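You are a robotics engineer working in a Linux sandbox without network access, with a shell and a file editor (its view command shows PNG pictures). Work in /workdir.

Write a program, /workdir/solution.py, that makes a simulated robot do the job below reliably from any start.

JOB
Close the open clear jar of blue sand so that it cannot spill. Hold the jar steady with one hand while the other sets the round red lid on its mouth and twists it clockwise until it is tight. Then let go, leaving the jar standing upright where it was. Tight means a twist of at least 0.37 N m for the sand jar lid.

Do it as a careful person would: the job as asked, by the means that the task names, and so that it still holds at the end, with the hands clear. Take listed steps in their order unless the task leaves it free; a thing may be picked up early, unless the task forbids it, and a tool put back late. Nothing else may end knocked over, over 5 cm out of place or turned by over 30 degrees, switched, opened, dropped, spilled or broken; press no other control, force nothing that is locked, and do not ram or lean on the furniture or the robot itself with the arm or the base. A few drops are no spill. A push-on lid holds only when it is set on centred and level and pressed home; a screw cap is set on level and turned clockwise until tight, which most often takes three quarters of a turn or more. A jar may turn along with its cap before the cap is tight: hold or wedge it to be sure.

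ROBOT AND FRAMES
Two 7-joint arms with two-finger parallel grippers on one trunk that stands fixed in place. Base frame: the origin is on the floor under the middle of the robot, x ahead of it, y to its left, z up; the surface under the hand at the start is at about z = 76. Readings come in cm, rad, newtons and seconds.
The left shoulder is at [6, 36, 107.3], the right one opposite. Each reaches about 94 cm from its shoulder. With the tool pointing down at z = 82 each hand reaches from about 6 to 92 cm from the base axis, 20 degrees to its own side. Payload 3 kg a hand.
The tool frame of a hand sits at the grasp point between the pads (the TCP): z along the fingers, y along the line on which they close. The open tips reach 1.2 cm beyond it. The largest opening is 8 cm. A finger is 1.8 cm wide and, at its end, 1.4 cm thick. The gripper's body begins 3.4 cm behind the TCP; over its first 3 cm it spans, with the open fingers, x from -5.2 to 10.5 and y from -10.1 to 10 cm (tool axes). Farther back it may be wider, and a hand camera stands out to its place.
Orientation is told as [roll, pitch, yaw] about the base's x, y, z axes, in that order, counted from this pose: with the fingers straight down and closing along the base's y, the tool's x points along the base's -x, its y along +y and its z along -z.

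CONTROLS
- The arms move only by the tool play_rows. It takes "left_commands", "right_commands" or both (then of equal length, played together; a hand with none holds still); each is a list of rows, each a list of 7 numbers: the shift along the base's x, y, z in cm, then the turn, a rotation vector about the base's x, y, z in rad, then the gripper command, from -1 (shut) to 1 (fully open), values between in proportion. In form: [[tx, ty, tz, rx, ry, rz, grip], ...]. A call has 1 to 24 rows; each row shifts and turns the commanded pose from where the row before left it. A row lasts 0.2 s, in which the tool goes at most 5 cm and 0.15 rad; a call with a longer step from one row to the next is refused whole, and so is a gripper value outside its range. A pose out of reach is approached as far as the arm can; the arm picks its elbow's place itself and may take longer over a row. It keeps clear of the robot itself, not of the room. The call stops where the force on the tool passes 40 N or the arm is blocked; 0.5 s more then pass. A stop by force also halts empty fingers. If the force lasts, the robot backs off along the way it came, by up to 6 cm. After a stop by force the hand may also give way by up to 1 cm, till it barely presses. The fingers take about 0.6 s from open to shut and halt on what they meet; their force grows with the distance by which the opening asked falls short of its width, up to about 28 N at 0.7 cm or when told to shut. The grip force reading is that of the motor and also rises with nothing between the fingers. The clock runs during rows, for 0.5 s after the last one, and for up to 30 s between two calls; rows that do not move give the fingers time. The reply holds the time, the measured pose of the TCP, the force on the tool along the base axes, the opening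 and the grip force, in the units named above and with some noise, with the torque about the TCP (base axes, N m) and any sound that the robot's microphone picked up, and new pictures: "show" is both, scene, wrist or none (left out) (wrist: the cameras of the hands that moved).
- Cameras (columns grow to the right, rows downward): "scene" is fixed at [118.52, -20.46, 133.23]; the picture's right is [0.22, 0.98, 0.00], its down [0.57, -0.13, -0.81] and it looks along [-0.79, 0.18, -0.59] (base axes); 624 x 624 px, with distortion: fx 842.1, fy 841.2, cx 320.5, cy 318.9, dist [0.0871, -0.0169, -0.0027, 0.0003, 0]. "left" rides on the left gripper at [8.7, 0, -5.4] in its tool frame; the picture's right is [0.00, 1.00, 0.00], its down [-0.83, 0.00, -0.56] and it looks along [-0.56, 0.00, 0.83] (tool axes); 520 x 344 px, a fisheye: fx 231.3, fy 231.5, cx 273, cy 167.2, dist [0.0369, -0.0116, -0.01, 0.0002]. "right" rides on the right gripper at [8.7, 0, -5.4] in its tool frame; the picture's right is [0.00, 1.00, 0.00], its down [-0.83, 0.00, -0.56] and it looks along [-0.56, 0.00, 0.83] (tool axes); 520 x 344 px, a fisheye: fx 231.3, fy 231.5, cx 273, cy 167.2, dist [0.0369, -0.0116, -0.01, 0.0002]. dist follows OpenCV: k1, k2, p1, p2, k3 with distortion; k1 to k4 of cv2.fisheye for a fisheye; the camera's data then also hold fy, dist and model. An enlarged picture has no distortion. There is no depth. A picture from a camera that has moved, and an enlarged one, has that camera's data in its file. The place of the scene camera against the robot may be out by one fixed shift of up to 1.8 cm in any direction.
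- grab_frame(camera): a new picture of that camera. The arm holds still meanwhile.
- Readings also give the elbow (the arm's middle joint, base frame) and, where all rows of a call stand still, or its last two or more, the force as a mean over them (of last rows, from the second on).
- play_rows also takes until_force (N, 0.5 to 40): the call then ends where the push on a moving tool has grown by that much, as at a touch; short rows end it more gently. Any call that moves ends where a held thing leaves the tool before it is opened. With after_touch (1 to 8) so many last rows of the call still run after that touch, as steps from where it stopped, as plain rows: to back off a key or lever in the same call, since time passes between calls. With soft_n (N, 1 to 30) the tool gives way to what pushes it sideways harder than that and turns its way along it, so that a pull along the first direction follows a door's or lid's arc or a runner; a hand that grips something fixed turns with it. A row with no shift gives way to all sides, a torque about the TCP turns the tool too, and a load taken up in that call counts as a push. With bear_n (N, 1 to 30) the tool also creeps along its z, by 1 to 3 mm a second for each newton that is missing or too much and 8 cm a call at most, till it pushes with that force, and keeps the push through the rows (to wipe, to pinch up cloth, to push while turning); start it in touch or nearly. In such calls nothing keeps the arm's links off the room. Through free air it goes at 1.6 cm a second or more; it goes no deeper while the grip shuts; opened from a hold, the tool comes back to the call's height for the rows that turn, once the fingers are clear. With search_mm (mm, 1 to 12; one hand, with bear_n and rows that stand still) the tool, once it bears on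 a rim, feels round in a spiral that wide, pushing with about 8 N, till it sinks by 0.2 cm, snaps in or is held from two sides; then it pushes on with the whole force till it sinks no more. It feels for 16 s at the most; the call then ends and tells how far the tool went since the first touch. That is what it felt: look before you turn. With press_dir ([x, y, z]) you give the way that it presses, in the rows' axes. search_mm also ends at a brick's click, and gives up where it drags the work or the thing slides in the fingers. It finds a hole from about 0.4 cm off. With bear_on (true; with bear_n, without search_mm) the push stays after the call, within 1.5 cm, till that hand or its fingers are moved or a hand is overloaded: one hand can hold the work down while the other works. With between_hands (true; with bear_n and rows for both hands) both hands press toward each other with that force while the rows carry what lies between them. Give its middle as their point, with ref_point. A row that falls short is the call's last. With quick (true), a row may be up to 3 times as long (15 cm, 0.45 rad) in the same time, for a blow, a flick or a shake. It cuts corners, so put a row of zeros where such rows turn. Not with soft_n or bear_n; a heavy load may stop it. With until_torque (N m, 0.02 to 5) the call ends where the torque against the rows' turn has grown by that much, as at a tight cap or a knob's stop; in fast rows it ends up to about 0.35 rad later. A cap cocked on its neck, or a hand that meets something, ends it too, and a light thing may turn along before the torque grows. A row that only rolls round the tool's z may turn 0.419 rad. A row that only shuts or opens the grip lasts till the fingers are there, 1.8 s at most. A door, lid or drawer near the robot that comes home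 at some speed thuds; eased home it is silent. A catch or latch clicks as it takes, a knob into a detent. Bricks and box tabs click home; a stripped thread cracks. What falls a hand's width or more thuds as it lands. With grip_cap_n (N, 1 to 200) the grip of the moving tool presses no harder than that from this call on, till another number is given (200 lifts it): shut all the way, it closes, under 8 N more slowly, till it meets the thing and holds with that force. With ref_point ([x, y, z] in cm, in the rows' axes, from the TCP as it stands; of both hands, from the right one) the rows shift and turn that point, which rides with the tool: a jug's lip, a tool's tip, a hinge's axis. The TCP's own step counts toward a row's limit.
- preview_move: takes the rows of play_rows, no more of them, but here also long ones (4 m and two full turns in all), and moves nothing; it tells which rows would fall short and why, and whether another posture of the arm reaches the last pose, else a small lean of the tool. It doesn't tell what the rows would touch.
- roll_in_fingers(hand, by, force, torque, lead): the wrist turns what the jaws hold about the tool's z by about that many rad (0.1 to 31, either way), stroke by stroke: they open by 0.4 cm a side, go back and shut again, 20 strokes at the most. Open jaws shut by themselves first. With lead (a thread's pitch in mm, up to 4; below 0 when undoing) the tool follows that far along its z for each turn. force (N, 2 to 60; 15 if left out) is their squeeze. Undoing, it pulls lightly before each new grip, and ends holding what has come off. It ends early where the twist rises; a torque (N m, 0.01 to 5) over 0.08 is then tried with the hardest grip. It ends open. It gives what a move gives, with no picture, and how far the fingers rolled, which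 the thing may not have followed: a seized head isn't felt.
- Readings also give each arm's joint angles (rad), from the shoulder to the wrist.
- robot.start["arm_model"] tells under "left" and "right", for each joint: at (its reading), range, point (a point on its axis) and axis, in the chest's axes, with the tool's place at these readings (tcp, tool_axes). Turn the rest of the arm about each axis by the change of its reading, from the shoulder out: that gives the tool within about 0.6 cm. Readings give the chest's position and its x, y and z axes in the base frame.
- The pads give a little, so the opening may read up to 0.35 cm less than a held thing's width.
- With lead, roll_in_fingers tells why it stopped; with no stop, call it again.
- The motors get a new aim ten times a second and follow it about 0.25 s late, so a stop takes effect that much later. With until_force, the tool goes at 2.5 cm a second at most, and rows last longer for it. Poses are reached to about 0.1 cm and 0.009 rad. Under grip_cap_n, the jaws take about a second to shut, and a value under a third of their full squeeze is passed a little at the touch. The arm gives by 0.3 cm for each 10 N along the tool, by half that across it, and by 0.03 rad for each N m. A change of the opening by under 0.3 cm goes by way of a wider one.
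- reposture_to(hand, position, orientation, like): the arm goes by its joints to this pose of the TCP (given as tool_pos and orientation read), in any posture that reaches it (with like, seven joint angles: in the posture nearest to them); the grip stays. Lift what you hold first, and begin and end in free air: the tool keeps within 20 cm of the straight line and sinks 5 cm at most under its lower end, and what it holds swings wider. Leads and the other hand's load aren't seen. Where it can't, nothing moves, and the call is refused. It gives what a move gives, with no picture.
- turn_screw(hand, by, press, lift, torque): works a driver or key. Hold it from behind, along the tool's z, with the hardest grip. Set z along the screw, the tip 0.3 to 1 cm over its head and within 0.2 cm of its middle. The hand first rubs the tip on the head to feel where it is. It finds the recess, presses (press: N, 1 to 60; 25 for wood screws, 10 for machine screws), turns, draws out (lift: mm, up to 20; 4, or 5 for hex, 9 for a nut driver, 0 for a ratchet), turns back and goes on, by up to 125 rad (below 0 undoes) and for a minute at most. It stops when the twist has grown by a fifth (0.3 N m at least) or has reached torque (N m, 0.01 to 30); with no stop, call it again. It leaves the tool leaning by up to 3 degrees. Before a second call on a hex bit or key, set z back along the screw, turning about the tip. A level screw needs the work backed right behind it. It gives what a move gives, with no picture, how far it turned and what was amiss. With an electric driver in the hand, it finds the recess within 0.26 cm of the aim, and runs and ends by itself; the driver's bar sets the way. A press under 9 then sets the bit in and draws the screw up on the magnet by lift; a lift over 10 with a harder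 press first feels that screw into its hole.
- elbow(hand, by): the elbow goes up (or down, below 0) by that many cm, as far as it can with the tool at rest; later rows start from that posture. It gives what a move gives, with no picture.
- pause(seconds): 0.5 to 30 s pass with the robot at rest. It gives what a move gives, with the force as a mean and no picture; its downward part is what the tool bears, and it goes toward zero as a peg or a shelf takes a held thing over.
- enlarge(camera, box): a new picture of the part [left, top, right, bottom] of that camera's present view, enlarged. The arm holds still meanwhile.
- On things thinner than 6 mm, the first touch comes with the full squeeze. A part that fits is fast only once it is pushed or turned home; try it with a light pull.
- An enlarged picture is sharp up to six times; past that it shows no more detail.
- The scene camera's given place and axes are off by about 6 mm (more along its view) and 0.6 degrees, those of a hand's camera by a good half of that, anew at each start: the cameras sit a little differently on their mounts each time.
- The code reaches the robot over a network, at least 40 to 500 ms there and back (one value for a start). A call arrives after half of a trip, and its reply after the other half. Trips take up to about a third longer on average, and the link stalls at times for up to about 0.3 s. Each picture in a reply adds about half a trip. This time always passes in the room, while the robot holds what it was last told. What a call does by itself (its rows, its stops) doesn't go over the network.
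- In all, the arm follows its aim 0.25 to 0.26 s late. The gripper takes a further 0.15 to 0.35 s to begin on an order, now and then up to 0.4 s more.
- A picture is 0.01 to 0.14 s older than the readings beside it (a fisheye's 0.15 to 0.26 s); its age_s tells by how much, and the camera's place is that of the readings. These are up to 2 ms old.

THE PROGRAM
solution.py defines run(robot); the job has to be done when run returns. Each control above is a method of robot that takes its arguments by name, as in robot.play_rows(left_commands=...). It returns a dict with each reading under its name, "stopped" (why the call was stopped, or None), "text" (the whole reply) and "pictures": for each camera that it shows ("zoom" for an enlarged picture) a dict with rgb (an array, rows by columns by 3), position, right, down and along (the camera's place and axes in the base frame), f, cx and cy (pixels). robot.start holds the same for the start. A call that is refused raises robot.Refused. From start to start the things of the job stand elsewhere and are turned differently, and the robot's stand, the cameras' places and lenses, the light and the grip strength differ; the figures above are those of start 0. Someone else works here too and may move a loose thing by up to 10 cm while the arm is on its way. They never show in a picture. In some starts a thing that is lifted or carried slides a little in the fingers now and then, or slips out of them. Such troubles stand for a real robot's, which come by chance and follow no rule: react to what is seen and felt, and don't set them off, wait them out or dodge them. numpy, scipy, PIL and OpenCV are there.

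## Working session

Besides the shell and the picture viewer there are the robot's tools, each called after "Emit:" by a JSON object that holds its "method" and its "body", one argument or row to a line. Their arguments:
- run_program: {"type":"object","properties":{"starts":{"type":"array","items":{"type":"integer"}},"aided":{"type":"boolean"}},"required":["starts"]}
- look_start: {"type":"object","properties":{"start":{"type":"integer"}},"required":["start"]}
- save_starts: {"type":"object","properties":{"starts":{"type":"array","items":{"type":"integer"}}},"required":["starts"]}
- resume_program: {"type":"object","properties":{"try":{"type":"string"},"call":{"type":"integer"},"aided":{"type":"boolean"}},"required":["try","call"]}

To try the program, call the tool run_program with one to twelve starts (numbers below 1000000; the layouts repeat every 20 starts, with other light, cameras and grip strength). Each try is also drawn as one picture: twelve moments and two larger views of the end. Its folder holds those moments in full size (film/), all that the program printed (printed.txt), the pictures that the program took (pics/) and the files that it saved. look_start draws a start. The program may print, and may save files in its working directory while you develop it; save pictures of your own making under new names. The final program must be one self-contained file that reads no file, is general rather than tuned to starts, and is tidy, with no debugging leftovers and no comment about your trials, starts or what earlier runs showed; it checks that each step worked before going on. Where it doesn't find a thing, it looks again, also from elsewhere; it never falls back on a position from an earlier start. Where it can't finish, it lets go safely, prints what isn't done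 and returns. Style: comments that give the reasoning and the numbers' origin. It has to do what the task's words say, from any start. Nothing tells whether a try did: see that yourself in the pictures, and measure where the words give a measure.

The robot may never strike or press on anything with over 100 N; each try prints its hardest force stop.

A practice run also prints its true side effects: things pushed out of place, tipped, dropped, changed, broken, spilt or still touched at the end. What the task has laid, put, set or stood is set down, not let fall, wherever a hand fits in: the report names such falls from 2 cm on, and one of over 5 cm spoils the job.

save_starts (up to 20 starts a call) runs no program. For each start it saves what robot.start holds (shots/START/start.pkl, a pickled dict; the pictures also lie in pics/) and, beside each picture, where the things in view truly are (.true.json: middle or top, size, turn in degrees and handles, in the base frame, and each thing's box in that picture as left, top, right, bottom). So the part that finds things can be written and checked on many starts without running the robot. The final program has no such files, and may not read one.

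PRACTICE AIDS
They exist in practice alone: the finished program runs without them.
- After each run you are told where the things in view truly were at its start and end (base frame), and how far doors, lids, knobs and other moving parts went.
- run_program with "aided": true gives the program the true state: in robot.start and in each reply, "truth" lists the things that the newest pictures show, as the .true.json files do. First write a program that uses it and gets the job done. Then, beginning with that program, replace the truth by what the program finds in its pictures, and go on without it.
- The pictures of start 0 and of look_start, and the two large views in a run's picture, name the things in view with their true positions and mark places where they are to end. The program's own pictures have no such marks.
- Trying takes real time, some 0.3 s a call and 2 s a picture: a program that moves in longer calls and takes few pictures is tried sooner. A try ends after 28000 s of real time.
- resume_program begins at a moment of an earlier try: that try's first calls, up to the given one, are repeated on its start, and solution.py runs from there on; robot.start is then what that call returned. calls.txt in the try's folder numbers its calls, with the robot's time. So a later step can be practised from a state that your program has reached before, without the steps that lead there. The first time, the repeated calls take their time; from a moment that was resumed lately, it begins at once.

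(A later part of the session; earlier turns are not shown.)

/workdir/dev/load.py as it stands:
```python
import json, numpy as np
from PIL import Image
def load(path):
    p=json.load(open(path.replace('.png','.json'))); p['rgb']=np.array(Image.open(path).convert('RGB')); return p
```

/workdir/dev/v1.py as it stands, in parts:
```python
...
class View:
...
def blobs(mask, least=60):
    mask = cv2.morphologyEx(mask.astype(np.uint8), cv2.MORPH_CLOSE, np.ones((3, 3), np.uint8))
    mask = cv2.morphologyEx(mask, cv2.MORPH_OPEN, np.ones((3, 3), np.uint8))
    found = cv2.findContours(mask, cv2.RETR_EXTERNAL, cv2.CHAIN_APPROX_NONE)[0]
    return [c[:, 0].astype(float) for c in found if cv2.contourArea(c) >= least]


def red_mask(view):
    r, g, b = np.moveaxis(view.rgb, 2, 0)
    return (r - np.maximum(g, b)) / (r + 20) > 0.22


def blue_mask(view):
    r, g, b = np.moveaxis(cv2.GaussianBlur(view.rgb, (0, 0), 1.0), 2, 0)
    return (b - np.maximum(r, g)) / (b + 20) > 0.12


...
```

Emit:
{"method": "run_program", "body": {
  "starts": [0],
  "aided": true
}}

```text
start 0: the program crashed; ended at 33 s after 19 calls; force stops 0; side effects: none; picture: runs/011_start0/film.png
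truly, at the start (base frame, cm): sand jar lid middle [70.0, 5.0, 76.7], turned -90.0 degrees; jar of blue sand middle [77.0, -5.4, 81.4], turned -138.0 degrees; green mat middle [79.8, 28.6, 76.1], its own corners [[87.3, 13.5, 76.1], [86.4, 43.5, 76.1], [85.8, 43.8, 76.3], [86.8, 13.8, 76.3]], 52% lying open; top stock drawer middle [69.0, -32.0, 61.4], slid to 0.0 (shut 0.0, open 47.5)
truly, at the end (base frame, cm): sand jar lid middle [58.3, 22.1, 96.3], turned -69.0 degrees; jar of blue sand middle [77.0, -5.4, 81.4], turned -138.0 degrees; green mat middle [79.8, 28.6, 76.1], its own corners [[87.3, 13.5, 76.1], [86.4, 43.5, 76.1], [85.8, 43.8, 76.3], [86.8, 13.8, 76.3]], 52% lying open; sand strip in the sealed kit middle [104.2, -37.7, 80.3], turned -90.0 degrees; small usb plug middle [64.6, 57.7, 76.3], turned -30.0 degrees; cream tub middle [107.5, -35.4, 79.6], turned -90.0 degrees; stiff sealed kit middle [106.6, -37.6, 77.9], turned 0.0 degrees; stiff sealed kit middle [106.9, -37.6, 79.1], turned 0.0 degrees; stiff sealed kit middle [106.7, -37.6, 76.7], turned 0.0 degrees; card in the sealed kit middle [106.5, -37.7, 80.0], its own corners [[100.6, -41.6, 80.0], [112.4, -41.5, 80.0], [112.4, -33.8, 80.1], [100.6, -33.9, 80.0]], 100% lying open; top finished kit middle [106.9, -37.7, 80.1], its own corners [[100.4, -33.0, 80.0], [100.4, -42.4, 79.9], [113.9, -42.4, 80.1], [113.8, -33.0, 80.2]], 100% lying open; stiff sealed kit middle [106.5, -37.7, 79.7], turned -180.0 degrees; clear bag middle [111.6, 0.1, 83.0], its own corners [[116.5, 7.0, 83.0], [107.1, 7.3, 83.0], [106.7, -6.3, 83.0], [116.1, -6.6, 83.0]], 100% lying open; stiff sealed kit middle [107.1, -37.5, 78.5], turned -180.0 degrees; clear bag middle [113.2, -2.6, 82.9], its own corners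 [[106.0, 1.7, 82.9], [106.5, -7.7, 82.9], [120.0, -7.0, 82.9], [119.5, 2.4, 82.9]], 100% lying open; stiff sealed kit middle [107.1, -37.6, 77.3], turned -180.0 degrees
truly, parts that move: top stock drawer slides from 0 (shut) to 475 (open) mm: 0 at the start, 0 to 0 on the way, 0 at the end
0.87  0.12  1.5  -0.13  0.78  0.14]  
HELD t=18 err [-1.43  1.44  1.6 ] inhand [ 1.76  0.78 -0.89] true [-0.11 -0.03  0.71] tilt [-11.9   -3.62] 0.87 w 7.39 bias [ 0.03  0.04 -0.01] san[70.0, 5.1, 78.3]y-90t0 jar[77.0, -5.4, 81.4]y-138t0
  . t=20.1 left p=[69.97  5.26 95.99] F=[-0.2 -0.5 -0.6] M=[-0.02 -0.01 -0.04] w=7.39 g=27.5 q=[ 0.34  0.61  0.14  1.49 -0.1   1.05  0.12]  
  . t=21.1 left p=[69.97  5.25 95.99] F=[ 0.9  0.8 -0.8] M=[-0.03  0.03 -0.01] w=7.39 g=28.2 q=[ 0.34  0.61  0.14  1.49 -0.1   1.05  0.12]  
HELD t=21 err [ 0.56 -0.57 -0.56] inhand [-0.88 -0.38  1.21] true [-0.15 -0.05  0.65] tilt [ 2.39 -2.41] 1.0 w 7.39 bias [ 0.01  0.05 -0.04] san[70.1, 5.2, 95.3]y-90t0 jar[77.0, -5.4, 81.4]y-138t0
  . t=23.3 left p=[58.13 22.08 96.87] F=[ 0.6  0.3 -0.3] M=[-0.05  0.03  0.01] w=7.39 g=28.4 q=[ 0.2   0.1   0.06  2.22 -0.    0.81  0.26]  
  . t=24.3 left p=[58.17 22.05 96.91] F=[-0.3  0.8 -0.2] M=[-0.01 -0.01 -0.02] w=7.39 g=28.1 q=[ 0.2   0.1   0.06  2.22 -0.    0.81  0.26]  
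HELD t=24 err [ 0.21 -0.08 -0.06] inhand [-0.4  -0.15  0.76] true [-0.19 -0.07  0.7 ] tilt [-0.39 -2.88] 1.0 w 7.39 bias [ 0.04  0.03 -0.01] san[58.4, 22.0, 96.2]y-69t1 jar[77.0, -5.4, 81.4]y-138t0
  . t=28.7 right p=[ 69.28 -16.14  95.98] F=[0.  0.1 0.8] M=[-0.01 -0.01  0.01] w=8.0 g=0.1 q=[-0.04  0.45  0.16  2.12  2.17  1.13  0.42]  
  . t=29.7 right p=[ 69.28 -16.15  95.97] F=[-0.1 -0.2 -0.4] M=[-0.03  0.    0.  ] w=8.0 g=0.1 q=[-0.04  0.45  0.16  2.12  2.17  1.15  0.42]  
JAR t=30 (array([-0.15,  0.26]), np.float64(1.0)) [-0.17  0.24] 0.92 bias [-0.09  0.03  0.03] san[58.3, 22.0, 96.3]y-69t1 jar[77.0, -5.4, 81.4]y-138t0
  . t=32.2 right p=[ 70.6  -14.19  81.62] F=[ 0.4 -0.6 -0.3] M=[-0.06  0.01 -0.01] w=8.0 g=0.0 q=[-0.02  0.83  0.15  1.92  2.2   1.22  0.25]  
  . t=33.2 right p=[ 70.6  -14.19  81.58] F=[-0.5 -0.7 -0.7] M=[ 0.   -0.02 -0.01] w=8.0 g=0.1 q=[-0.02  0.83  0.15  1.92  2.2   1.22  0.25]  
Traceback (most recent call last):
  File "solution.py", line 477, in run
    job.run()
    ~~~~~~~^^
  File "solution.py", line 404, in run
    self.hold_jar()
    ~~~~~~~~~~~~~^^
  File "solution.py", line 360, in hold_jar
    jar, score = fit_jar(view, sand[0], self.table)
                               ~~~~^^^
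TypeError: 'NoneType' object is not subscriptable
```

```bash
cd /workdir; grep -v '^  \. ' $(ls -d runs/* | tail -1)/printed.txt | cut -c1-220
```

```text
SURVEY [-0.41  0.01] [-0.26 -0.14] [ 8.85 -0.1  -5.23] [ 8.55 -0.33 -5.18] san[70.0, 5.0, 76.7]y-90t0 jar[77.0, -5.4, 81.4]y-138t0
LID t=4 (array([-0.23,  0.16]), np.float64(0.56)) bias [ 0.02  0.03 -0.04] san[70.0, 5.0, 76.7]y-90t0 jar[77.0, -5.4, 81.4]y-138t0
LID t=8 (array([-0.12,  0.12]), np.float64(0.56)) bias [0.01 0.02 0.01] san[70.0, 5.0, 76.7]y-90t0 jar[77.0, -5.4, 81.4]y-138t0
touch 76.05001079999639
HELD t=15 err [-0.19  0.17  0.27] inhand [0.13 0.06 0.44] true [-0.11 -0.03  0.71] tilt [-3.68 -0.75] 0.96 w 7.39 bias [ 0.04  0.03 -0.01] san[70.0, 5.1, 76.7]y-90t0 jar[77.0, -5.4, 81.4]y-138t0
HELD t=18 err [-1.43  1.44  1.6 ] inhand [ 1.76  0.78 -0.89] true [-0.11 -0.03  0.71] tilt [-11.9   -3.62] 0.87 w 7.39 bias [ 0.03  0.04 -0.01] san[70.0, 5.1, 78.3]y-90t0 jar[77.0, -5.4, 81.4]y-138t0
HELD t=21 err [ 0.56 -0.57 -0.56] inhand [-0.88 -0.38  1.21] true [-0.15 -0.05  0.65] tilt [ 2.39 -2.41] 1.0 w 7.39 bias [ 0.01  0.05 -0.04] san[70.1, 5.2, 95.3]y-90t0 jar[77.0, -5.4, 81.4]y-138t0
HELD t=24 err [ 0.21 -0.08 -0.06] inhand [-0.4  -0.15  0.76] true [-0.19 -0.07  0.7 ] tilt [-0.39 -2.88] 1.0 w 7.39 bias [ 0.04  0.03 -0.01] san[58.4, 22.0, 96.2]y-69t1 jar[77.0, -5.4, 81.4]y-138t0
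JAR t=30 (array([-0.15,  0.26]), np.float64(1.0)) [-0.17  0.24] 0.92 bias [-0.09  0.03  0.03] san[58.3, 22.0, 96.3]y-69t1 jar[77.0, -5.4, 81.4]y-138t0
Traceback (most recent call last):
  File "solution.py", line 477, in run
    job.run()
    ~~~~~~~^^
  File "solution.py", line 404, in run
    self.hold_jar()
    ~~~~~~~~~~~~~^^
  File "solution.py", line 360, in hold_jar
    jar, score = fit_jar(view, sand[0], self.table)
                               ~~~~^^^
TypeError: 'NoneType' object is not subscriptable
```

```bash
cd /workdir; ls dev runs; ls runs/011_start0/pics | grep png | tr '\n' ' '; cat > dev/masks.py <<'EOF'
import sys; sys.path.insert(0,'dev')
import importlib, cv2, numpy as np
from load import load
m=importlib.import_module(sys.argv[1])
out=[]
for f in sys.argv[2:]:
    p=load(f); v=m.View(p); im=cv2.resize(p['rgb'][...,::-1].copy(),None,fx=1.2,fy=1.2)
    for mask,col in((m.red_mask(v),(0,255,255)),(m.blue_mask(v),(0,255,0))):
        for o in m.blobs(mask): cv2.polylines(im,[(o*1.2).astype(np.int32)],True,col,1)
    cv2.putText(im,'/'.join(f.split('/')[-3::2]),(2,12),0,.45,(255,0,255)); out.append(cv2.resize(im,(624,413)))
while len(out)%3: out.append(out[0]*0)
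cv2.imwrite('dev/v.png',np.vstack([np.hstack(out[i:i+3]) for i in range(0,len(out),3)]))
EOF
python3 dev/masks.py v1 $(ls runs/011_start0/pics/*.png | grep -v 000_)
```

```text
dev:
e1.py
e2.py
e3.py
e4.py
e5.py
e6.py
e7.py
e8.py
e9.py
kin.py
lib.py
load.py
log1.py
m_left.png
m_right.png
m_scene.png
mont.py
padfit.py
padmean.pkl
t1.py
t2.py
t3.py
v.png
v1.py
vis.py

runs:
002_start5
003_start5
004_start5
005_start5
006_start5
007_start5
008_start5
009_start5
010_start5
011_start0
000_left.png 000_right.png 000_scene.png 002_left.png 005_left.png 011_left.png 013_left.png 016_left.png 019_left.png 022_right.png 024_right.png 
```

View /workdir/dev/v.png

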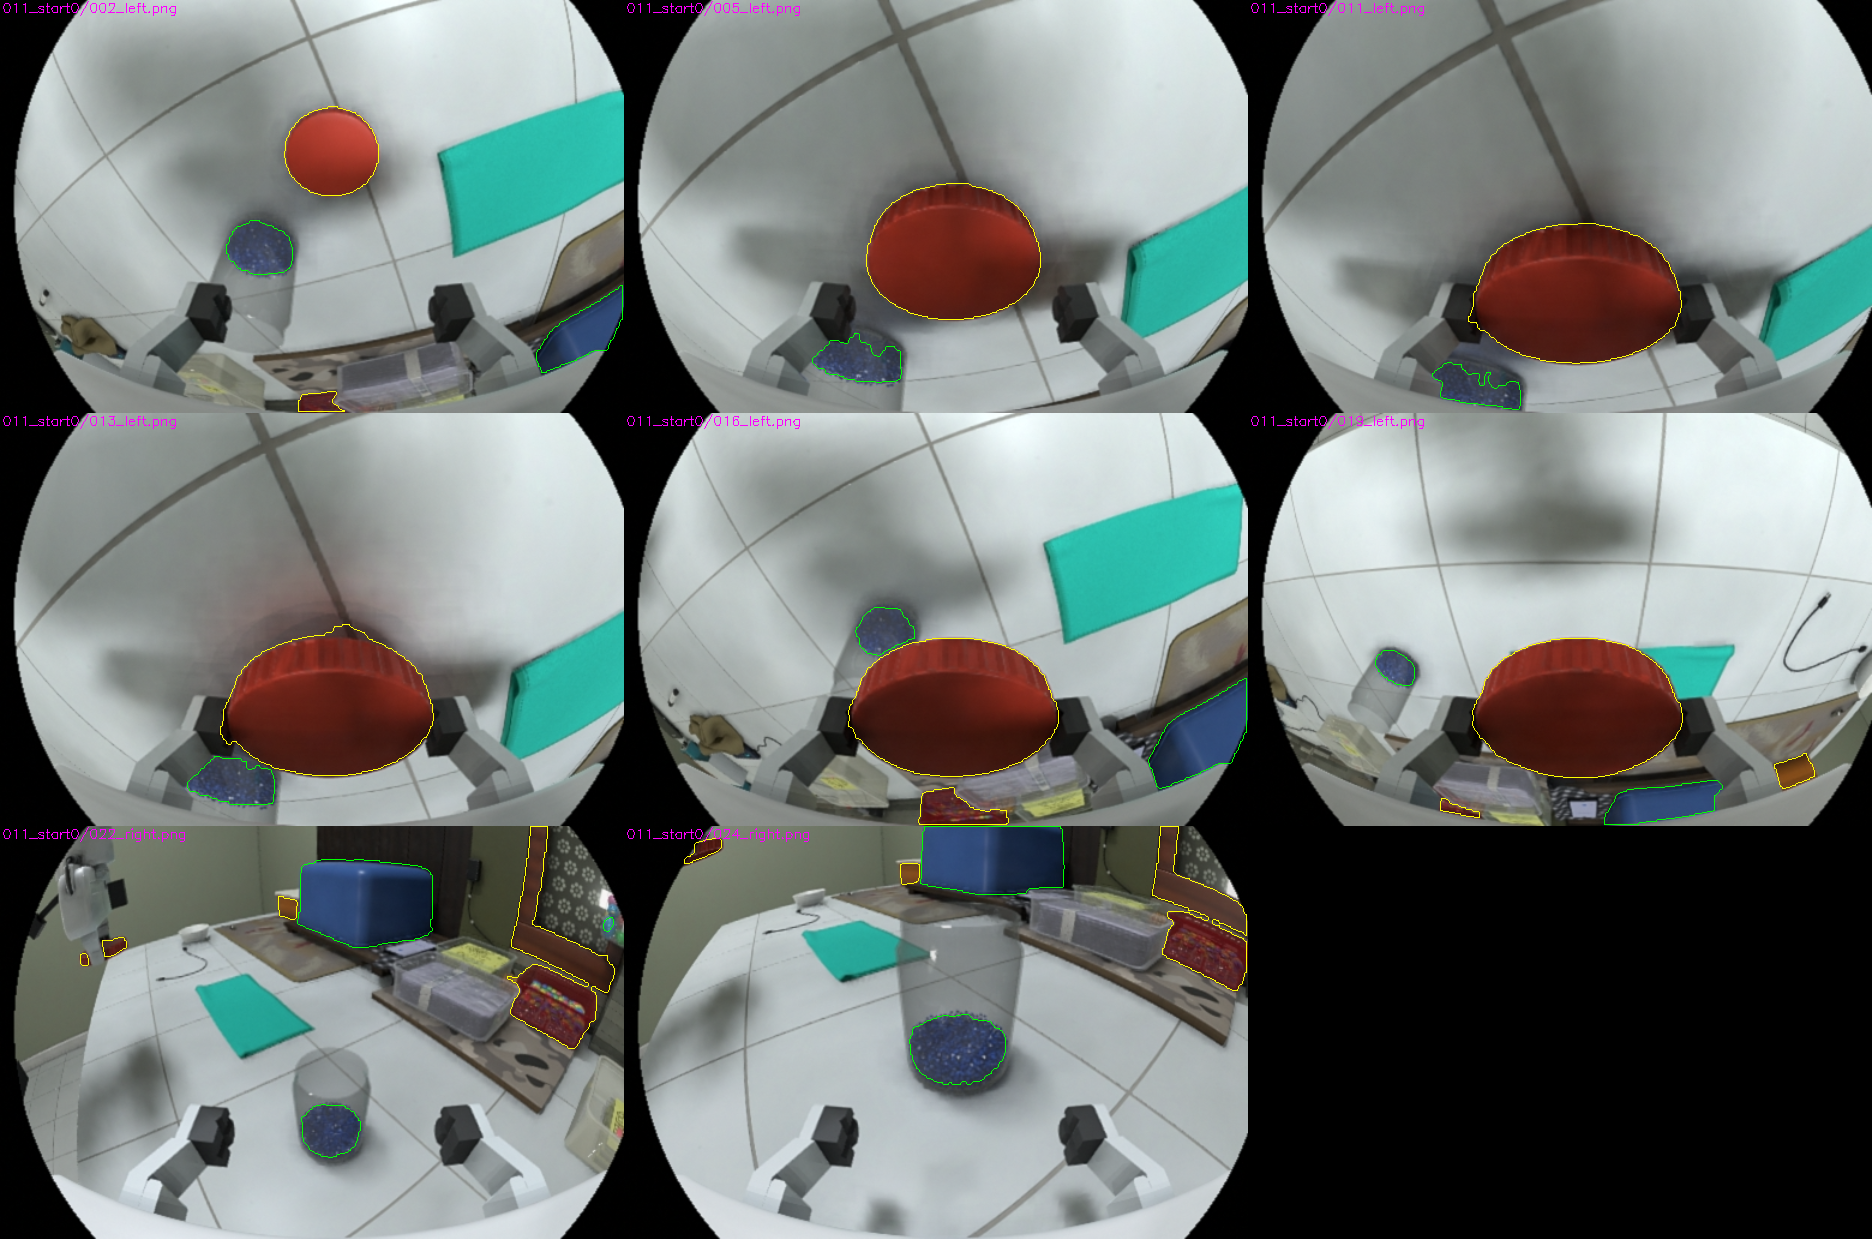

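```bash
cd /workdir && ls . dev runs && cat dev/v1.py
```

```text
.:
dev
pics
runs
shots
solution.py
start0

dev:
e1.py
e2.py
e3.py
e4.py
e5.py
e6.py
e7.py
e8.py
e9.py
kin.py
lib.py
load.py
log1.py
m_left.png
m_right.png
m_scene.png
masks.py
mont.py
padfit.py
padmean.pkl
t1.py
t2.py
t3.py
v.png
v1.py
vis.py

runs:
002_start5
003_start5
004_start5
005_start5
006_start5
007_start5
008_start5
009_start5
010_start5
011_start0
import cv2
import numpy as np
from scipy.ndimage import map_coordinates
from scipy.optimize import least_squares, minimize
from scipy.spatial.transform import Rotation

UP = np.array([0.0, 0.0, 1.0])
LID_R, LID_H = 3.7, 1.42
JAR_R, JAR_H, NECK_R, WALL = 3.8, 10.8, 3.4, 0.15
SAND_R, SAND_H = 3.25, 2.2
PAD_OUTLINE = np.array([
    (5.53, -0.05), (5.53, 1.63), (4.35, 1.63), (4.20, 1.39), (4.17, 1.12), (3.95, 0.95),
    (3.73, 0.40), (3.71, -0.05), (3.81, -0.21), (3.70, -0.43), (3.70, -1.02), (4.47, -1.02)])
CAMERA_MOUNT = np.array([8.7, 0.0, -5.4])


class View:
    def __init__(self, picture, origin=None):
        rgb = picture["rgb"].astype(np.float32)
        pixels = rgb[::4, ::4].reshape(-1, 3)
        white = np.median(pixels[pixels.sum(1) >= np.percentile(pixels.sum(1), 60)], axis=0)
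        self.rgb = cv2.GaussianBlur(rgb * (200.0 / np.maximum(white, 1)).astype(np.float32), (0, 0), 0.7)
        self.shade = np.log(self.rgb.mean(2) + 10)
        self.origin = np.array(picture["position"] if origin is None else origin, float)
        self.axes = np.array([picture["right"], picture["down"], picture["along"]], float)
        self.matrix = np.array([[picture["f"], 0, picture["cx"]],
                                [0, picture.get("fy", picture["f"]), picture["cy"]], [0, 0, 1]], float)
        self.dist = np.array(picture.get("dist", np.zeros(4)), float)
        self.fisheye = picture.get("model") == "fisheye"

    def pixels(self, points):
        local = (points.reshape(-1, 3) - self.origin) @ self.axes.T
        local[:, 2] = np.maximum(local[:, 2], 1e-3)
        project = cv2.fisheye.projectPoints if self.fisheye else cv2.projectPoints
        uv = project(local[:, None], np.zeros(3), np.zeros(3), self.matrix, self.dist)[0]
        return uv.reshape(*points.shape[:-1], 2)

    def rays(self, pixels):
        undo = cv2.fisheye.undistortPoints if self.fisheye else cv2.undistortPoints
        flat = undo(np.asarray(pixels, float).reshape(-1, 1, 2), self.matrix, self.dist)[:, 0]
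        return np.c_[flat, np.ones(len(flat))] @ self.axes

    def contrast(self, points, outward, cap):
        """Mean step of the log brightness across outlines, from 1.2 px inside to 1.2 px outside."""
        middle = self.pixels(points)
        step = self.pixels(points + 0.01 * outward) - middle
        step *= 1.2 / np.maximum(np.linalg.norm(step, axis=-1, keepdims=True), 1e-9)
        outer, inner = (map_coordinates(self.shade, np.moveaxis(p, -1, 0)[::-1], order=1, mode="nearest")
                        for p in (middle + step, middle - step))
        return np.clip(outer - inner, -cap, cap).mean(-1) / cap


def climb(score, start, span, steps):
    best = np.array(start, float)
    for step in steps:
        line = np.arange(-span, span + step / 2, step)
        grid = best + np.stack(np.meshgrid(*[line] * len(best)), -1).reshape(-1, len(best))
        values = score(grid)
        best, span = grid[np.argmax(values)], 1.5 * step
    return best, values.max()


def camera_place(view, tcp, axes):
    ends = np.roll(PAD_OUTLINE, -1, 0)
    points, outward = [], []
    for a, b in zip(PAD_OUTLINE, ends):
        length = np.linalg.norm(b - a)
        for y, z in np.linspace(a, b, 2 + int(np.ceil(length / 0.3)))[1:-1]:
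            ny, nz = (b[1] - a[1]) / length, (a[0] - b[0]) / length
            points += [(0, y, z), (0, -y, z)]
            outward += [(0, ny, nz), (0, -ny, nz)]
    points, outward = np.array(points), np.array(outward) @ axes.T
    place, score = climb(lambda c: view.contrast(view.origin + (points - c[:, None]) @ axes.T, outward, 0.5),
                         CAMERA_MOUNT, 1.0, (0.1, 0.025))
    return place, score


def blobs(mask, least=60):
    mask = cv2.morphologyEx(mask.astype(np.uint8), cv2.MORPH_CLOSE, np.ones((3, 3), np.uint8))
    mask = cv2.morphologyEx(mask, cv2.MORPH_OPEN, np.ones((3, 3), np.uint8))
    found = cv2.findContours(mask, cv2.RETR_EXTERNAL, cv2.CHAIN_APPROX_NONE)[0]
    return [c[:, 0].astype(float) for c in found if cv2.contourArea(c) >= least]


def red_mask(view):
    r, g, b = np.moveaxis(view.rgb, 2, 0)
    return (r - np.maximum(g, b)) / (r + 20) > 0.22


def blue_mask(view):
    r, g, b = np.moveaxis(cv2.GaussianBlur(view.rgb, (0, 0), 1.0), 2, 0)
    return (b - np.maximum(r, g)) / (b + 20) > 0.12


def cylinder_miss(origin, rays, centre, axis, radius, height):
    slope = rays @ axis
    slope = np.where(np.abs(slope) < 1e-6, 1e-6, slope)
    a, b = (origin - centre + rays * ((end - (origin - centre) @ axis) / slope)[:, None] - end * axis
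            for end in (height / 2, -height / 2))
    along = np.clip(np.sum(a * (a - b), 1) / np.maximum(np.sum((a - b) ** 2, 1), 1e-9), 0, 1)
    return np.linalg.norm(a + along[:, None] * (b - a), axis=1) - radius



def find_cylinder(view, mask, foot, radius, height, tolerance, near=None):
    best = None
    z = foot + height / 2
    for outline in blobs(mask):
        rays = view.rays(outline[::1 + len(outline) // 200])
        if rays[:, 2].max() > -0.05:
            continue
        guess = (view.origin + rays * ((z - view.origin[2]) / rays[:, 2:])).mean(0)[:2]
        pixel = np.linalg.norm(np.r_[guess, z] - view.origin) / view.matrix[0, 0]
        slack = tolerance + 1.5 * pixel
        fit = least_squares(lambda p: cylinder_miss(view.origin, rays, np.r_[p, z], UP, radius - pixel / 2, height),
                            guess, loss="cauchy", f_scale=slack / 2)
        on = np.abs(fit.fun) < slack
        spokes = (view.origin + rays * ((z - view.origin[2]) / rays[:, 2:]))[on, :2] - fit.x
        cover = len(set((np.arctan2(spokes[:, 1], spokes[:, 0]) // (np.pi / 8)).astype(int))) / 16
        quality = on.mean() * cover
        if min(np.linalg.norm(fit.x - s) for s in SHOULDERS.values()) > 96:
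            continue
        if quality > 0.4 and (best is None or quality > best[1]):
            best = fit.x, quality
    return best


def find_lid(view, table):
    return find_cylinder(view, red_mask(view), table, LID_R, LID_H, 0.15)


def find_sand(view, table):
    return find_cylinder(view, blue_mask(view), table, SAND_R, SAND_H, 0.4)


def lid_pose(view, centre, axis):
    outlines = blobs(red_mask(view), 2000)
    if not outlines:
        return None
    aim = view.pixels(centre[None])[0]
    outline = min(outlines, key=lambda o: np.linalg.norm(o.mean(0) - aim))
    rays = view.rays(outline[::2])
    u = np.cross(axis, view.axes[0]); u /= np.linalg.norm(u); v = np.cross(axis, u)
    def axis_of(p):
        a = axis + p[3] * u + p[4] * v
        return a / np.linalg.norm(a)
    def miss(p):
        return np.r_[cylinder_miss(view.origin, rays, centre + p[:3], axis_of(p), LID_R, LID_H), 0.05 * p[3:]]
    p = np.zeros(5)
    for scale in (0.5, 0.08):
        fit = least_squares(miss, p, loss="cauchy", f_scale=scale)
        p = fit.x
    return centre + p[:3], axis_of(p), np.mean(np.abs(fit.fun) < 0.15)


def jar_outline_score(view, centres, table):
    sight = centres - view.origin[:2]
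    reach = np.linalg.norm(sight, axis=1, keepdims=True)
    ahead = np.c_[sight / reach, np.zeros(len(centres))]
    across = np.cross(UP, ahead)
    foot = np.c_[centres, np.full(len(centres), table)]
    points, outward = [], []
    for radius in (JAR_R, JAR_R - WALL):
        sine = np.minimum(radius / reach, 0.99)
        for sign in (1, -1):
            normal = -sine * ahead + sign * np.sqrt(1 - sine ** 2) * across
            for height in np.linspace(2.5, 8.5, 16):
                points.append(foot + radius * normal + height * UP)
                outward.append(normal)
    for angle in np.linspace(-1.7, 1.7, 32):
        normal = np.cos(angle) * ahead + np.sin(angle) * across
        points.append(foot + NECK_R * normal + JAR_H * UP)
        outward.append(normal)
    return view.contrast(np.stack(points, 1), np.stack(outward, 1), 0.2)


def fit_jar(view, guess, table, span=1.2):
    return climb(lambda c: jar_outline_score(view, c, table), guess, span, (0.08, 0.02))


DOWN = np.diag([-1.0, 1.0, -1.0])
SHOULDERS = {"left": np.array([6.0, 36.0]), "right": np.array([6.0, -36.0])}
TIP = 1.2


class Trouble(Exception):
    pass


def note(*a):
    pass


def pointing_down(yaw):
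    return Rotation.from_rotvec(yaw * UP).as_matrix() @ DOWN


def pointing_level(heading):
    ahead = np.array([np.cos(heading), np.sin(heading), -0.02])
    ahead /= np.linalg.norm(ahead)
    across = np.cross(ahead, UP)
    across /= np.linalg.norm(across)
    return np.column_stack([np.cross(across, ahead), across, ahead])


def bearing(vector):
    return np.arctan2(vector[1], vector[0])


class Hand:
    def __init__(self, job, name):
        self.job, self.name = job, name
        self.side = 1 if name == "left" else -1
        self.shoulder = SHOULDERS[name]
        self.grip = 1.0
        self.mount = CAMERA_MOUNT
        self.mount_score = 0
        self.bias = np.zeros(3)
        self.resync()

    def read(self, key):
        return np.array(self.job.reply[f"{self.name}_{key}"])

    @property
    def axes(self):
        return Rotation.from_euler("xyz", self.read("orientation")).as_matrix() @ DOWN

    @property
    def place(self):
        return self.read("tool_pos") + self.bias

    def resync(self):
        self.aim, self.aim_axes = self.read("tool_pos"), self.axes

    def play(self, rows, **options):
        for first in range(0, len(rows), 24):
            part = [[*map(float, row), self.grip] for row in rows[first:first + 24]]
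            self.job.reply = self.job.robot.play_rows(**{f"{self.name}_commands": part}, **options)
            note("play", self)
            if self.job.reply["stopped"]:
                self.resync()
                return False
            for row in part:
                self.aim = self.aim + row[:3]
                self.aim_axes = Rotation.from_rotvec(row[3:6]).as_matrix() @ self.aim_axes
        return True

    def go(self, place, axes=None, step=3.0, turn=0.14, **options):
        shift = place - self.bias - self.aim
        spin = np.zeros(3) if axes is None else Rotation.from_matrix(axes @ self.aim_axes.T).as_rotvec()
        count = int(max(1, np.ceil(np.linalg.norm(shift) / step), np.ceil(np.linalg.norm(spin) / turn)))
        return self.play([np.r_[shift, spin] / count] * count, **options)

    def must_go(self, place, axes=None, **options):
        if not self.go(place, axes, **options):
            raise Trouble(f"the {self.name} hand was stopped: {self.job.reply['stopped']}")

    def set_grip(self, grip):
        self.grip = grip
        self.play([np.zeros(6)])
        return float(self.read("gripper_width"))

    def view_of(self, picture):
        view = View(picture)
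        self.bias = view.origin - self.axes @ CAMERA_MOUNT - self.read("tool_pos")
        if self.read("gripper_width") > 7.9 and self.mount_score < 0.95:
            mount, score = camera_place(view, self.place, self.axes)
            if score > max(self.mount_score, 0.6):
                self.mount, self.mount_score = mount, score
        view.origin = self.place + self.axes @ self.mount
        return view

    def look(self):
        self.play([np.zeros(6)] * 2, show="wrist")
        if self.name not in self.job.reply["pictures"]:
            self.job.reply = self.job.robot.grab_frame(camera=self.name)
        return self.view_of(self.job.reply["pictures"][self.name])


def footprint_gap(yaw, offset):
    x, y = (pointing_down(yaw).T @ np.r_[offset, 0])[:2]
    return min(np.hypot(max(x0 - x, x - x1, 0), max(abs(y) - half, 0))
               for x0, x1, half in ((-3.2, 3.2, 10.3), (-5.4, 11.2, 1.7))) - JAR_R


class Job:
    def __init__(self, robot):
        self.robot, self.reply = robot, robot.start
        self.table = 76.0
        self.capper, self.holder = Hand(self, "left"), Hand(self, "right")

    def survey(self):
        pictures = self.reply["pictures"]
        views = [h.view_of(pictures[h.name]) for h in (self.capper, self.holder)] + [View(pictures["scene"])]
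        for name, find in (("lid", find_lid), ("jar", find_sand)):
            found = [(f[1] + 0.3 * v.fisheye, f[0]) for v in views if (f := find(v, self.table))]
            setattr(self, name, max(found, key=lambda f: f[0])[1])
        note("survey", self)

    def pick_lid(self):
        hand = self.capper
        for _ in range(6):
            natural = bearing(self.lid - hand.shoulder)
            yaws = natural + hand.side * np.linspace(-3.3, 1.8, 60)
            yaw = max(yaws, key=lambda y: min(footprint_gap(y, self.jar - self.lid), 3) - 0.1 * abs(y))
            hand.must_go(np.r_[self.lid, self.table + 16], pointing_down(yaw))
            seen = find_lid(hand.look(), self.table)
            note("lid", self, seen)
            moved = np.linalg.norm(seen[0] - self.lid)
            self.lid = seen[0]
            if moved > 2:
                continue
            hand.must_go(np.r_[self.lid, self.table + TIP + LID_H + 1.2], step=2)
            seen = find_lid(hand.look(), self.table)
            note("lid", self, seen)
            moved = np.linalg.norm(seen[0] - self.lid)
            self.lid = seen[0]
            if moved > 1:
                hand.must_go(np.r_[hand.place[:2], self.table + 16])
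                continue
            hand.must_go(np.r_[self.lid, hand.place[2]])
            hand.go(np.r_[self.lid, self.table + TIP - 0.5], step=0.3, until_force=4)
            touch = hand.place[2] - TIP
            print("touch", touch)
            if touch > self.table + 0.7:
                hand.must_go(np.r_[hand.place[:2], self.table + 16])
                continue
            hand.must_go(np.r_[self.lid, touch + TIP + 0.25])
            width = hand.set_grip(-1.0)
            self.held_lid()
            hand.must_go(np.r_[self.lid, self.table + 3], step=0.5)
            self.held_lid()
            hand.must_go(np.r_[self.lid, self.table + 20], step=2)
            self.held_lid()
            return

    def held_lid(self):
        hand = self.capper
        view = hand.look()
        pose = lid_pose(view, hand.place + 0.75 * hand.axes[:, 2], -hand.axes[:, 2])
        note("held", self, pose)
        if pose is None or not 7.0 < hand.read("gripper_width") < 7.7:
            raise Trouble("lid lost")
        return pose

    def heading(self, spot):
        return bearing(spot - self.holder.shoulder) - self.holder.side * 0.55

    def hold_jar(self):
        hand = self.holder
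        z = self.table + 5.6
        for _ in range(6):
            axes = pointing_level(self.heading(self.jar))
            ahead = axes[:2, 2]
            hand.must_go(np.r_[self.jar - 13 * ahead, self.table + 20], axes)
            ok = True
            for back, height, step in ((11, z, 2), (6.5, z, 1.5), (0.55, z, 0.6)):
                view = hand.look()
                sand = find_sand(view, self.table)
                jar, score = fit_jar(view, sand[0], self.table)
                note("jar", self, sand, jar, score)
                moved = np.linalg.norm(jar - self.jar)
                self.jar = jar
                if moved > 2.5:
                    ok = False
                    break
                if back < 1:
                    hand.must_go(np.r_[self.jar - 6.5 * ahead, z])
                hand.must_go(np.r_[self.jar - back * ahead, height], axes, step=step, **({"until_force": 6} if back < 1 else {}))
            if not ok:
                hand.must_go(np.r_[hand.place[:2], self.table + 20])
                continue
            self.home = self.jar.copy()
            self.see_held_jar()
            hand.set_grip(-1.0)
            self.see_held_jar()
            return

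    def see_held_jar(self):
        hand = self.holder
        view = hand.look()
        self.jar, score = fit_jar(view, (hand.place + 0.55 * hand.axes[:, 2])[:2], self.table, 0.8)
        note("jar", self, None, self.jar, score)

    def carry_jar(self, spot):
        hand = self.holder
        z = hand.place[2]
        axes = pointing_level(self.heading(spot))
        tcp = spot + (axes @ hand.axes.T @ np.r_[hand.place[:2] - self.jar, 0])[:2]
        hand.must_go(hand.place + 0.6 * UP, step=0.2)
        note("look", self)
        hand.must_go(np.r_[tcp, z + 0.6], axes, step=1.0, turn=0.03)
        note("look", self)
        hand.go(np.r_[tcp, z - 0.3], step=0.15, until_force=3)
        hand.set_grip(1.0)
        self.jar = spot

    def run(self):
        capper, holder = self.capper, self.holder
        self.survey()
        self.pick_lid()
        capper.must_go(np.array([58, 22 * capper.side, self.table + 21]), pointing_down(0))
        self.held_lid()
        self.hold_jar()
        spot = self.jar
        for share in np.linspace(0, 1, 60):
            spot = self.jar + share * (np.array([62, 0]) - self.jar)
            if np.linalg.norm(spot - capper.shoulder) < (78 if share == 0 else 77):
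                break
        carried = share > 0
        if carried:
            self.carry_jar(spot)
            holder.must_go(np.r_[holder.place[:2], self.table + 5.6])
            self.see_held_jar()
            holder.set_grip(-1.0)
            self.see_held_jar()
        heading = bearing(holder.axes[:, 2])
        limit = bearing(self.jar - capper.shoulder) + capper.side * 1.9
        high, low = heading + 0.6, heading - 0.6
        if capper.side > 0:
            high = min(high, limit)
        else:
            low = max(low, limit)
        self.held_lid()
        capper.must_go(np.r_[self.jar, self.table + 19.5], pointing_down(high - 0.2))
        self.held_lid()
        capper.must_go(np.r_[self.jar, self.table + JAR_H + 2.8], step=1.5)
        centre, axis, quality = self.held_lid()
        offset = capper.place - centre
        capper.must_go(np.r_[self.jar + offset[:2], capper.place[2]])
        capper.go(np.r_[self.jar + offset[:2], self.table + JAR_H + 0.2], step=0.2, until_force=4)
        sunk = self.table + JAR_H - (capper.place[2] - offset[2] - LID_H / 2)
        print("sunk", sunk)
        if sunk < 0.5:
            capper.play([np.zeros(6)] * 3, bear_n=8, search_mm=6)
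            capper.resync()
            print("search", self.reply["stopped"], self.table + JAR_H - (capper.place[2] - offset[2] - LID_H / 2))
        centre, axis, quality = self.held_lid()
        pivot = centre + 0.7 * UP
        yaw = high - 0.2
        torque, total = 0, 0
        while torque < 0.58 and total < 10:
            if yaw - low < 0.03:
                capper.set_grip(1.0)
                yaw = high
                capper.must_go(pivot - 0.07 * total * UP, pointing_down(yaw))
                capper.set_grip(-1.0)
            step = min(yaw - low, 0.2 if torque < 0.17 else 0.07 if torque < 0.42 else 0.03)
            n = int(np.ceil(step / 0.07))
            arm = capper.aim + capper.bias - pivot
            shift = Rotation.from_rotvec(-step * UP).apply(arm) - arm - 0.07 * step * UP
            if not capper.play([np.r_[shift, -step * UP] / n] * n + [np.zeros(6)] * 2):
                raise Trouble("twist stopped")
            yaw -= step
            total += step
            torque = (capper.read("moment")[2] - holder.read("moment")[2]) / 2
            print(f"total {np.degrees(total):.0f} torque {torque:.2f}", capper.read("mean force"))
        capper.set_grip(1.0)
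        self.lid_after = lid_pose(capper.look(), pivot - UP, UP)
        note("held", self, self.lid_after)
        capper.must_go(capper.place + 9 * UP, step=1.5)
        capper.must_go(np.array([55, 25 * capper.side, self.table + 24]), pointing_down(0))
        if carried:
            self.carry_jar(self.home)
        else:
            holder.set_grip(1.0)
        back = holder.place - 11 * holder.axes[:, 2]
        holder.must_go(back, step=1)
        note("look", self)
        holder.look()
        holder.must_go(back + 14 * UP)


def run(robot):
    job = Job(robot)
    try:
        job.run()
    except Trouble as trouble:
        print("not done:", trouble)
```

```bash
cd /workdir && cat dev/log1.py dev/load.py dev/mont.py dev/masks.py; ls runs/011_start0 runs/011_start0/pics; grep -v '^  \. ' runs/011_start0/printed.txt | head -60
```

```text
np.set_printoptions(precision=2, suppress=True, linewidth=200)
def _truth(job):
    t = job.reply.get("truth")
    if t is None: return {}
    t = t["things"] if isinstance(t, dict) else t
    return {x["name"]: x for x in t}
def _fmt(T):
    return " ".join(f"{n[:3]}{T[n]['centre']}y{T[n]['yaw']:.0f}t{T[n]['tilt']}" for n in ("sand jar lid", "jar of blue sand") if n in T)
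def note(kind, o, *a):
    if kind == "play":
        r = o.job.reply
        ex = [l for l in r["text"].split("\n") if not l.startswith(("left", "right", "chest", "clock", "stopped"))]
        print(f"  . t={r['clock']:.1f} {o.name} p={o.read('tool_pos')} F={o.read('contact_force')} M={o.read('moment')} w={o.read('gripper_width')} g={o.read('grasp_force')} q={o.read('joint angles')}", (r["stopped"] or "")[:120], ex or "")
        return
    if kind == "look":
        keep = o.reply; o.reply = o.robot.grab_frame(camera=o.holder.name); print("TRUTH", _fmt(_truth(o))); return
    T = _truth(o)
    L = np.array(T["sand jar lid"]["centre"]) if "sand jar lid" in T else np.full(3, np.nan)
    J = np.array(T["jar of blue sand"]["centre"]) if "jar of blue sand" in T else np.full(3, np.nan)
    t = f"t={o.reply['clock']:.0f}"
    if kind == "survey": print("SURVEY", o.lid - L[:2], o.jar - J[:2], o.capper.mount, o.holder.mount, _fmt(T))
    if kind == "lid": print("LID", t, a[0] and (a[0][0] - L[:2], round(a[0][1], 2)), "bias", o.capper.bias, _fmt(T))
    if kind == "jar": print("JAR", t, a[0] and (a[0][0] - J[:2], round(a[0][1], 2)), a[1] - J[:2], round(float(a[2]), 2), "bias", o.holder.bias, _fmt(T))
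    if kind == "held":
        h = o.capper
        if a[0] is None: print("HELD", t, None, _fmt(T)); return
        print("HELD", t, "err", a[0][0] - L, "inhand", h.axes.T @ (a[0][0] - h.place), "true", h.axes.T @ (L - h.place), "tilt", np.degrees(h.axes.T @ a[0][1])[:2], round(a[0][2], 2), "w", h.read("gripper_width"), "bias", h.bias, _fmt(T))
import json, numpy as np
from PIL import Image
def load(path):
    p=json.load(open(path.replace('.png','.json'))); p['rgb']=np.array(Image.open(path).convert('RGB')); return p
import sys
from PIL import Image, ImageDraw
# usage: mont.py cols scale files...
cols=int(sys.argv[1]); k=float(sys.argv[2]); ims=[Image.open(f).convert('RGB') for f in sys.argv[3:]]
w=int(max(i.width for i in ims)*k); h=int(max(i.height for i in ims)*k)
M=Image.new('RGB',(w*cols,h*((len(ims)+cols-1)//cols)))
for n,(i,f) in enumerate(zip(ims,sys.argv[3:])):
    i=i.resize((int(i.width*k),int(i.height*k)),Image.LANCZOS); ImageDraw.Draw(i).text((2,2),'/'.join(f.split('/')[-3:]),fill=(255,255,0))
    M.paste(i,((n%cols)*w,(n//cols)*h))
M.save('/workdir/dev/v.png')
import sys; sys.path.insert(0,'dev')
import importlib, cv2, numpy as np
from load import load
m=importlib.import_module(sys.argv[1])
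out=[]
for f in sys.argv[2:]:
    p=load(f); v=m.View(p); im=cv2.resize(p['rgb'][...,::-1].copy(),None,fx=1.2,fy=1.2)
    for mask,col in((m.red_mask(v),(0,255,255)),(m.blue_mask(v),(0,255,0))):
        for o in m.blobs(mask): cv2.polylines(im,[(o*1.2).astype(np.int32)],True,col,1)
    cv2.putText(im,'/'.join(f.split('/')[-3::2]),(2,12),0,.45,(255,0,255)); out.append(cv2.resize(im,(624,413)))
while len(out)%3: out.append(out[0]*0)
cv2.imwrite('dev/v.png',np.vstack([np.hstack(out[i:i+3]) for i in range(0,len(out),3)]))
runs/011_start0:
calls.txt
film
film.png
pics
printed.txt
solution.py

runs/011_start0/pics:
000_left.json
000_left.png
000_right.json
000_right.png
000_scene.json
000_scene.png
002_left.json
002_left.png
005_left.json
005_left.png
011_left.json
011_left.png
013_left.json
013_left.png
016_left.json
016_left.png
019_left.json
019_left.png
022_right.json
022_right.png
024_right.json
024_right.png
SURVEY [-0.41  0.01] [-0.26 -0.14] [ 8.85 -0.1  -5.23] [ 8.55 -0.33 -5.18] san[70.0, 5.0, 76.7]y-90t0 jar[77.0, -5.4, 81.4]y-138t0
LID t=4 (array([-0.23,  0.16]), np.float64(0.56)) bias [ 0.02  0.03 -0.04] san[70.0, 5.0, 76.7]y-90t0 jar[77.0, -5.4, 81.4]y-138t0
LID t=8 (array([-0.12,  0.12]), np.float64(0.56)) bias [0.01 0.02 0.01] san[70.0, 5.0, 76.7]y-90t0 jar[77.0, -5.4, 81.4]y-138t0
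touch 76.05001079999639
HELD t=15 err [-0.19  0.17  0.27] inhand [0.13 0.06 0.44] true [-0.11 -0.03  0.71] tilt [-3.68 -0.75] 0.96 w 7.39 bias [ 0.04  0.03 -0.01] san[70.0, 5.1, 76.7]y-90t0 jar[77.0, -5.4, 81.4]y-138t0
HELD t=18 err [-1.43  1.44  1.6 ] inhand [ 1.76  0.78 -0.89] true [-0.11 -0.03  0.71] tilt [-11.9   -3.62] 0.87 w 7.39 bias [ 0.03  0.04 -0.01] san[70.0, 5.1, 78.3]y-90t0 jar[77.0, -5.4, 81.4]y-138t0
HELD t=21 err [ 0.56 -0.57 -0.56] inhand [-0.88 -0.38  1.21] true [-0.15 -0.05  0.65] tilt [ 2.39 -2.41] 1.0 w 7.39 bias [ 0.01  0.05 -0.04] san[70.1, 5.2, 95.3]y-90t0 jar[77.0, -5.4, 81.4]y-138t0
HELD t=24 err [ 0.21 -0.08 -0.06] inhand [-0.4  -0.15  0.76] true [-0.19 -0.07  0.7 ] tilt [-0.39 -2.88] 1.0 w 7.39 bias [ 0.04  0.03 -0.01] san[58.4, 22.0, 96.2]y-69t1 jar[77.0, -5.4, 81.4]y-138t0
JAR t=30 (array([-0.15,  0.26]), np.float64(1.0)) [-0.17  0.24] 0.92 bias [-0.09  0.03  0.03] san[58.3, 22.0, 96.3]y-69t1 jar[77.0, -5.4, 81.4]y-138t0
Traceback (most recent call last):
  File "solution.py", line 477, in run
    job.run()
    ~~~~~~~^^
  File "solution.py", line 404, in run
    self.hold_jar()
    ~~~~~~~~~~~~~^^
  File "solution.py", line 360, in hold_jar
    jar, score = fit_jar(view, sand[0], self.table)
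                               ~~~~^^^
TypeError: 'NoneType' object is not subscriptable
```

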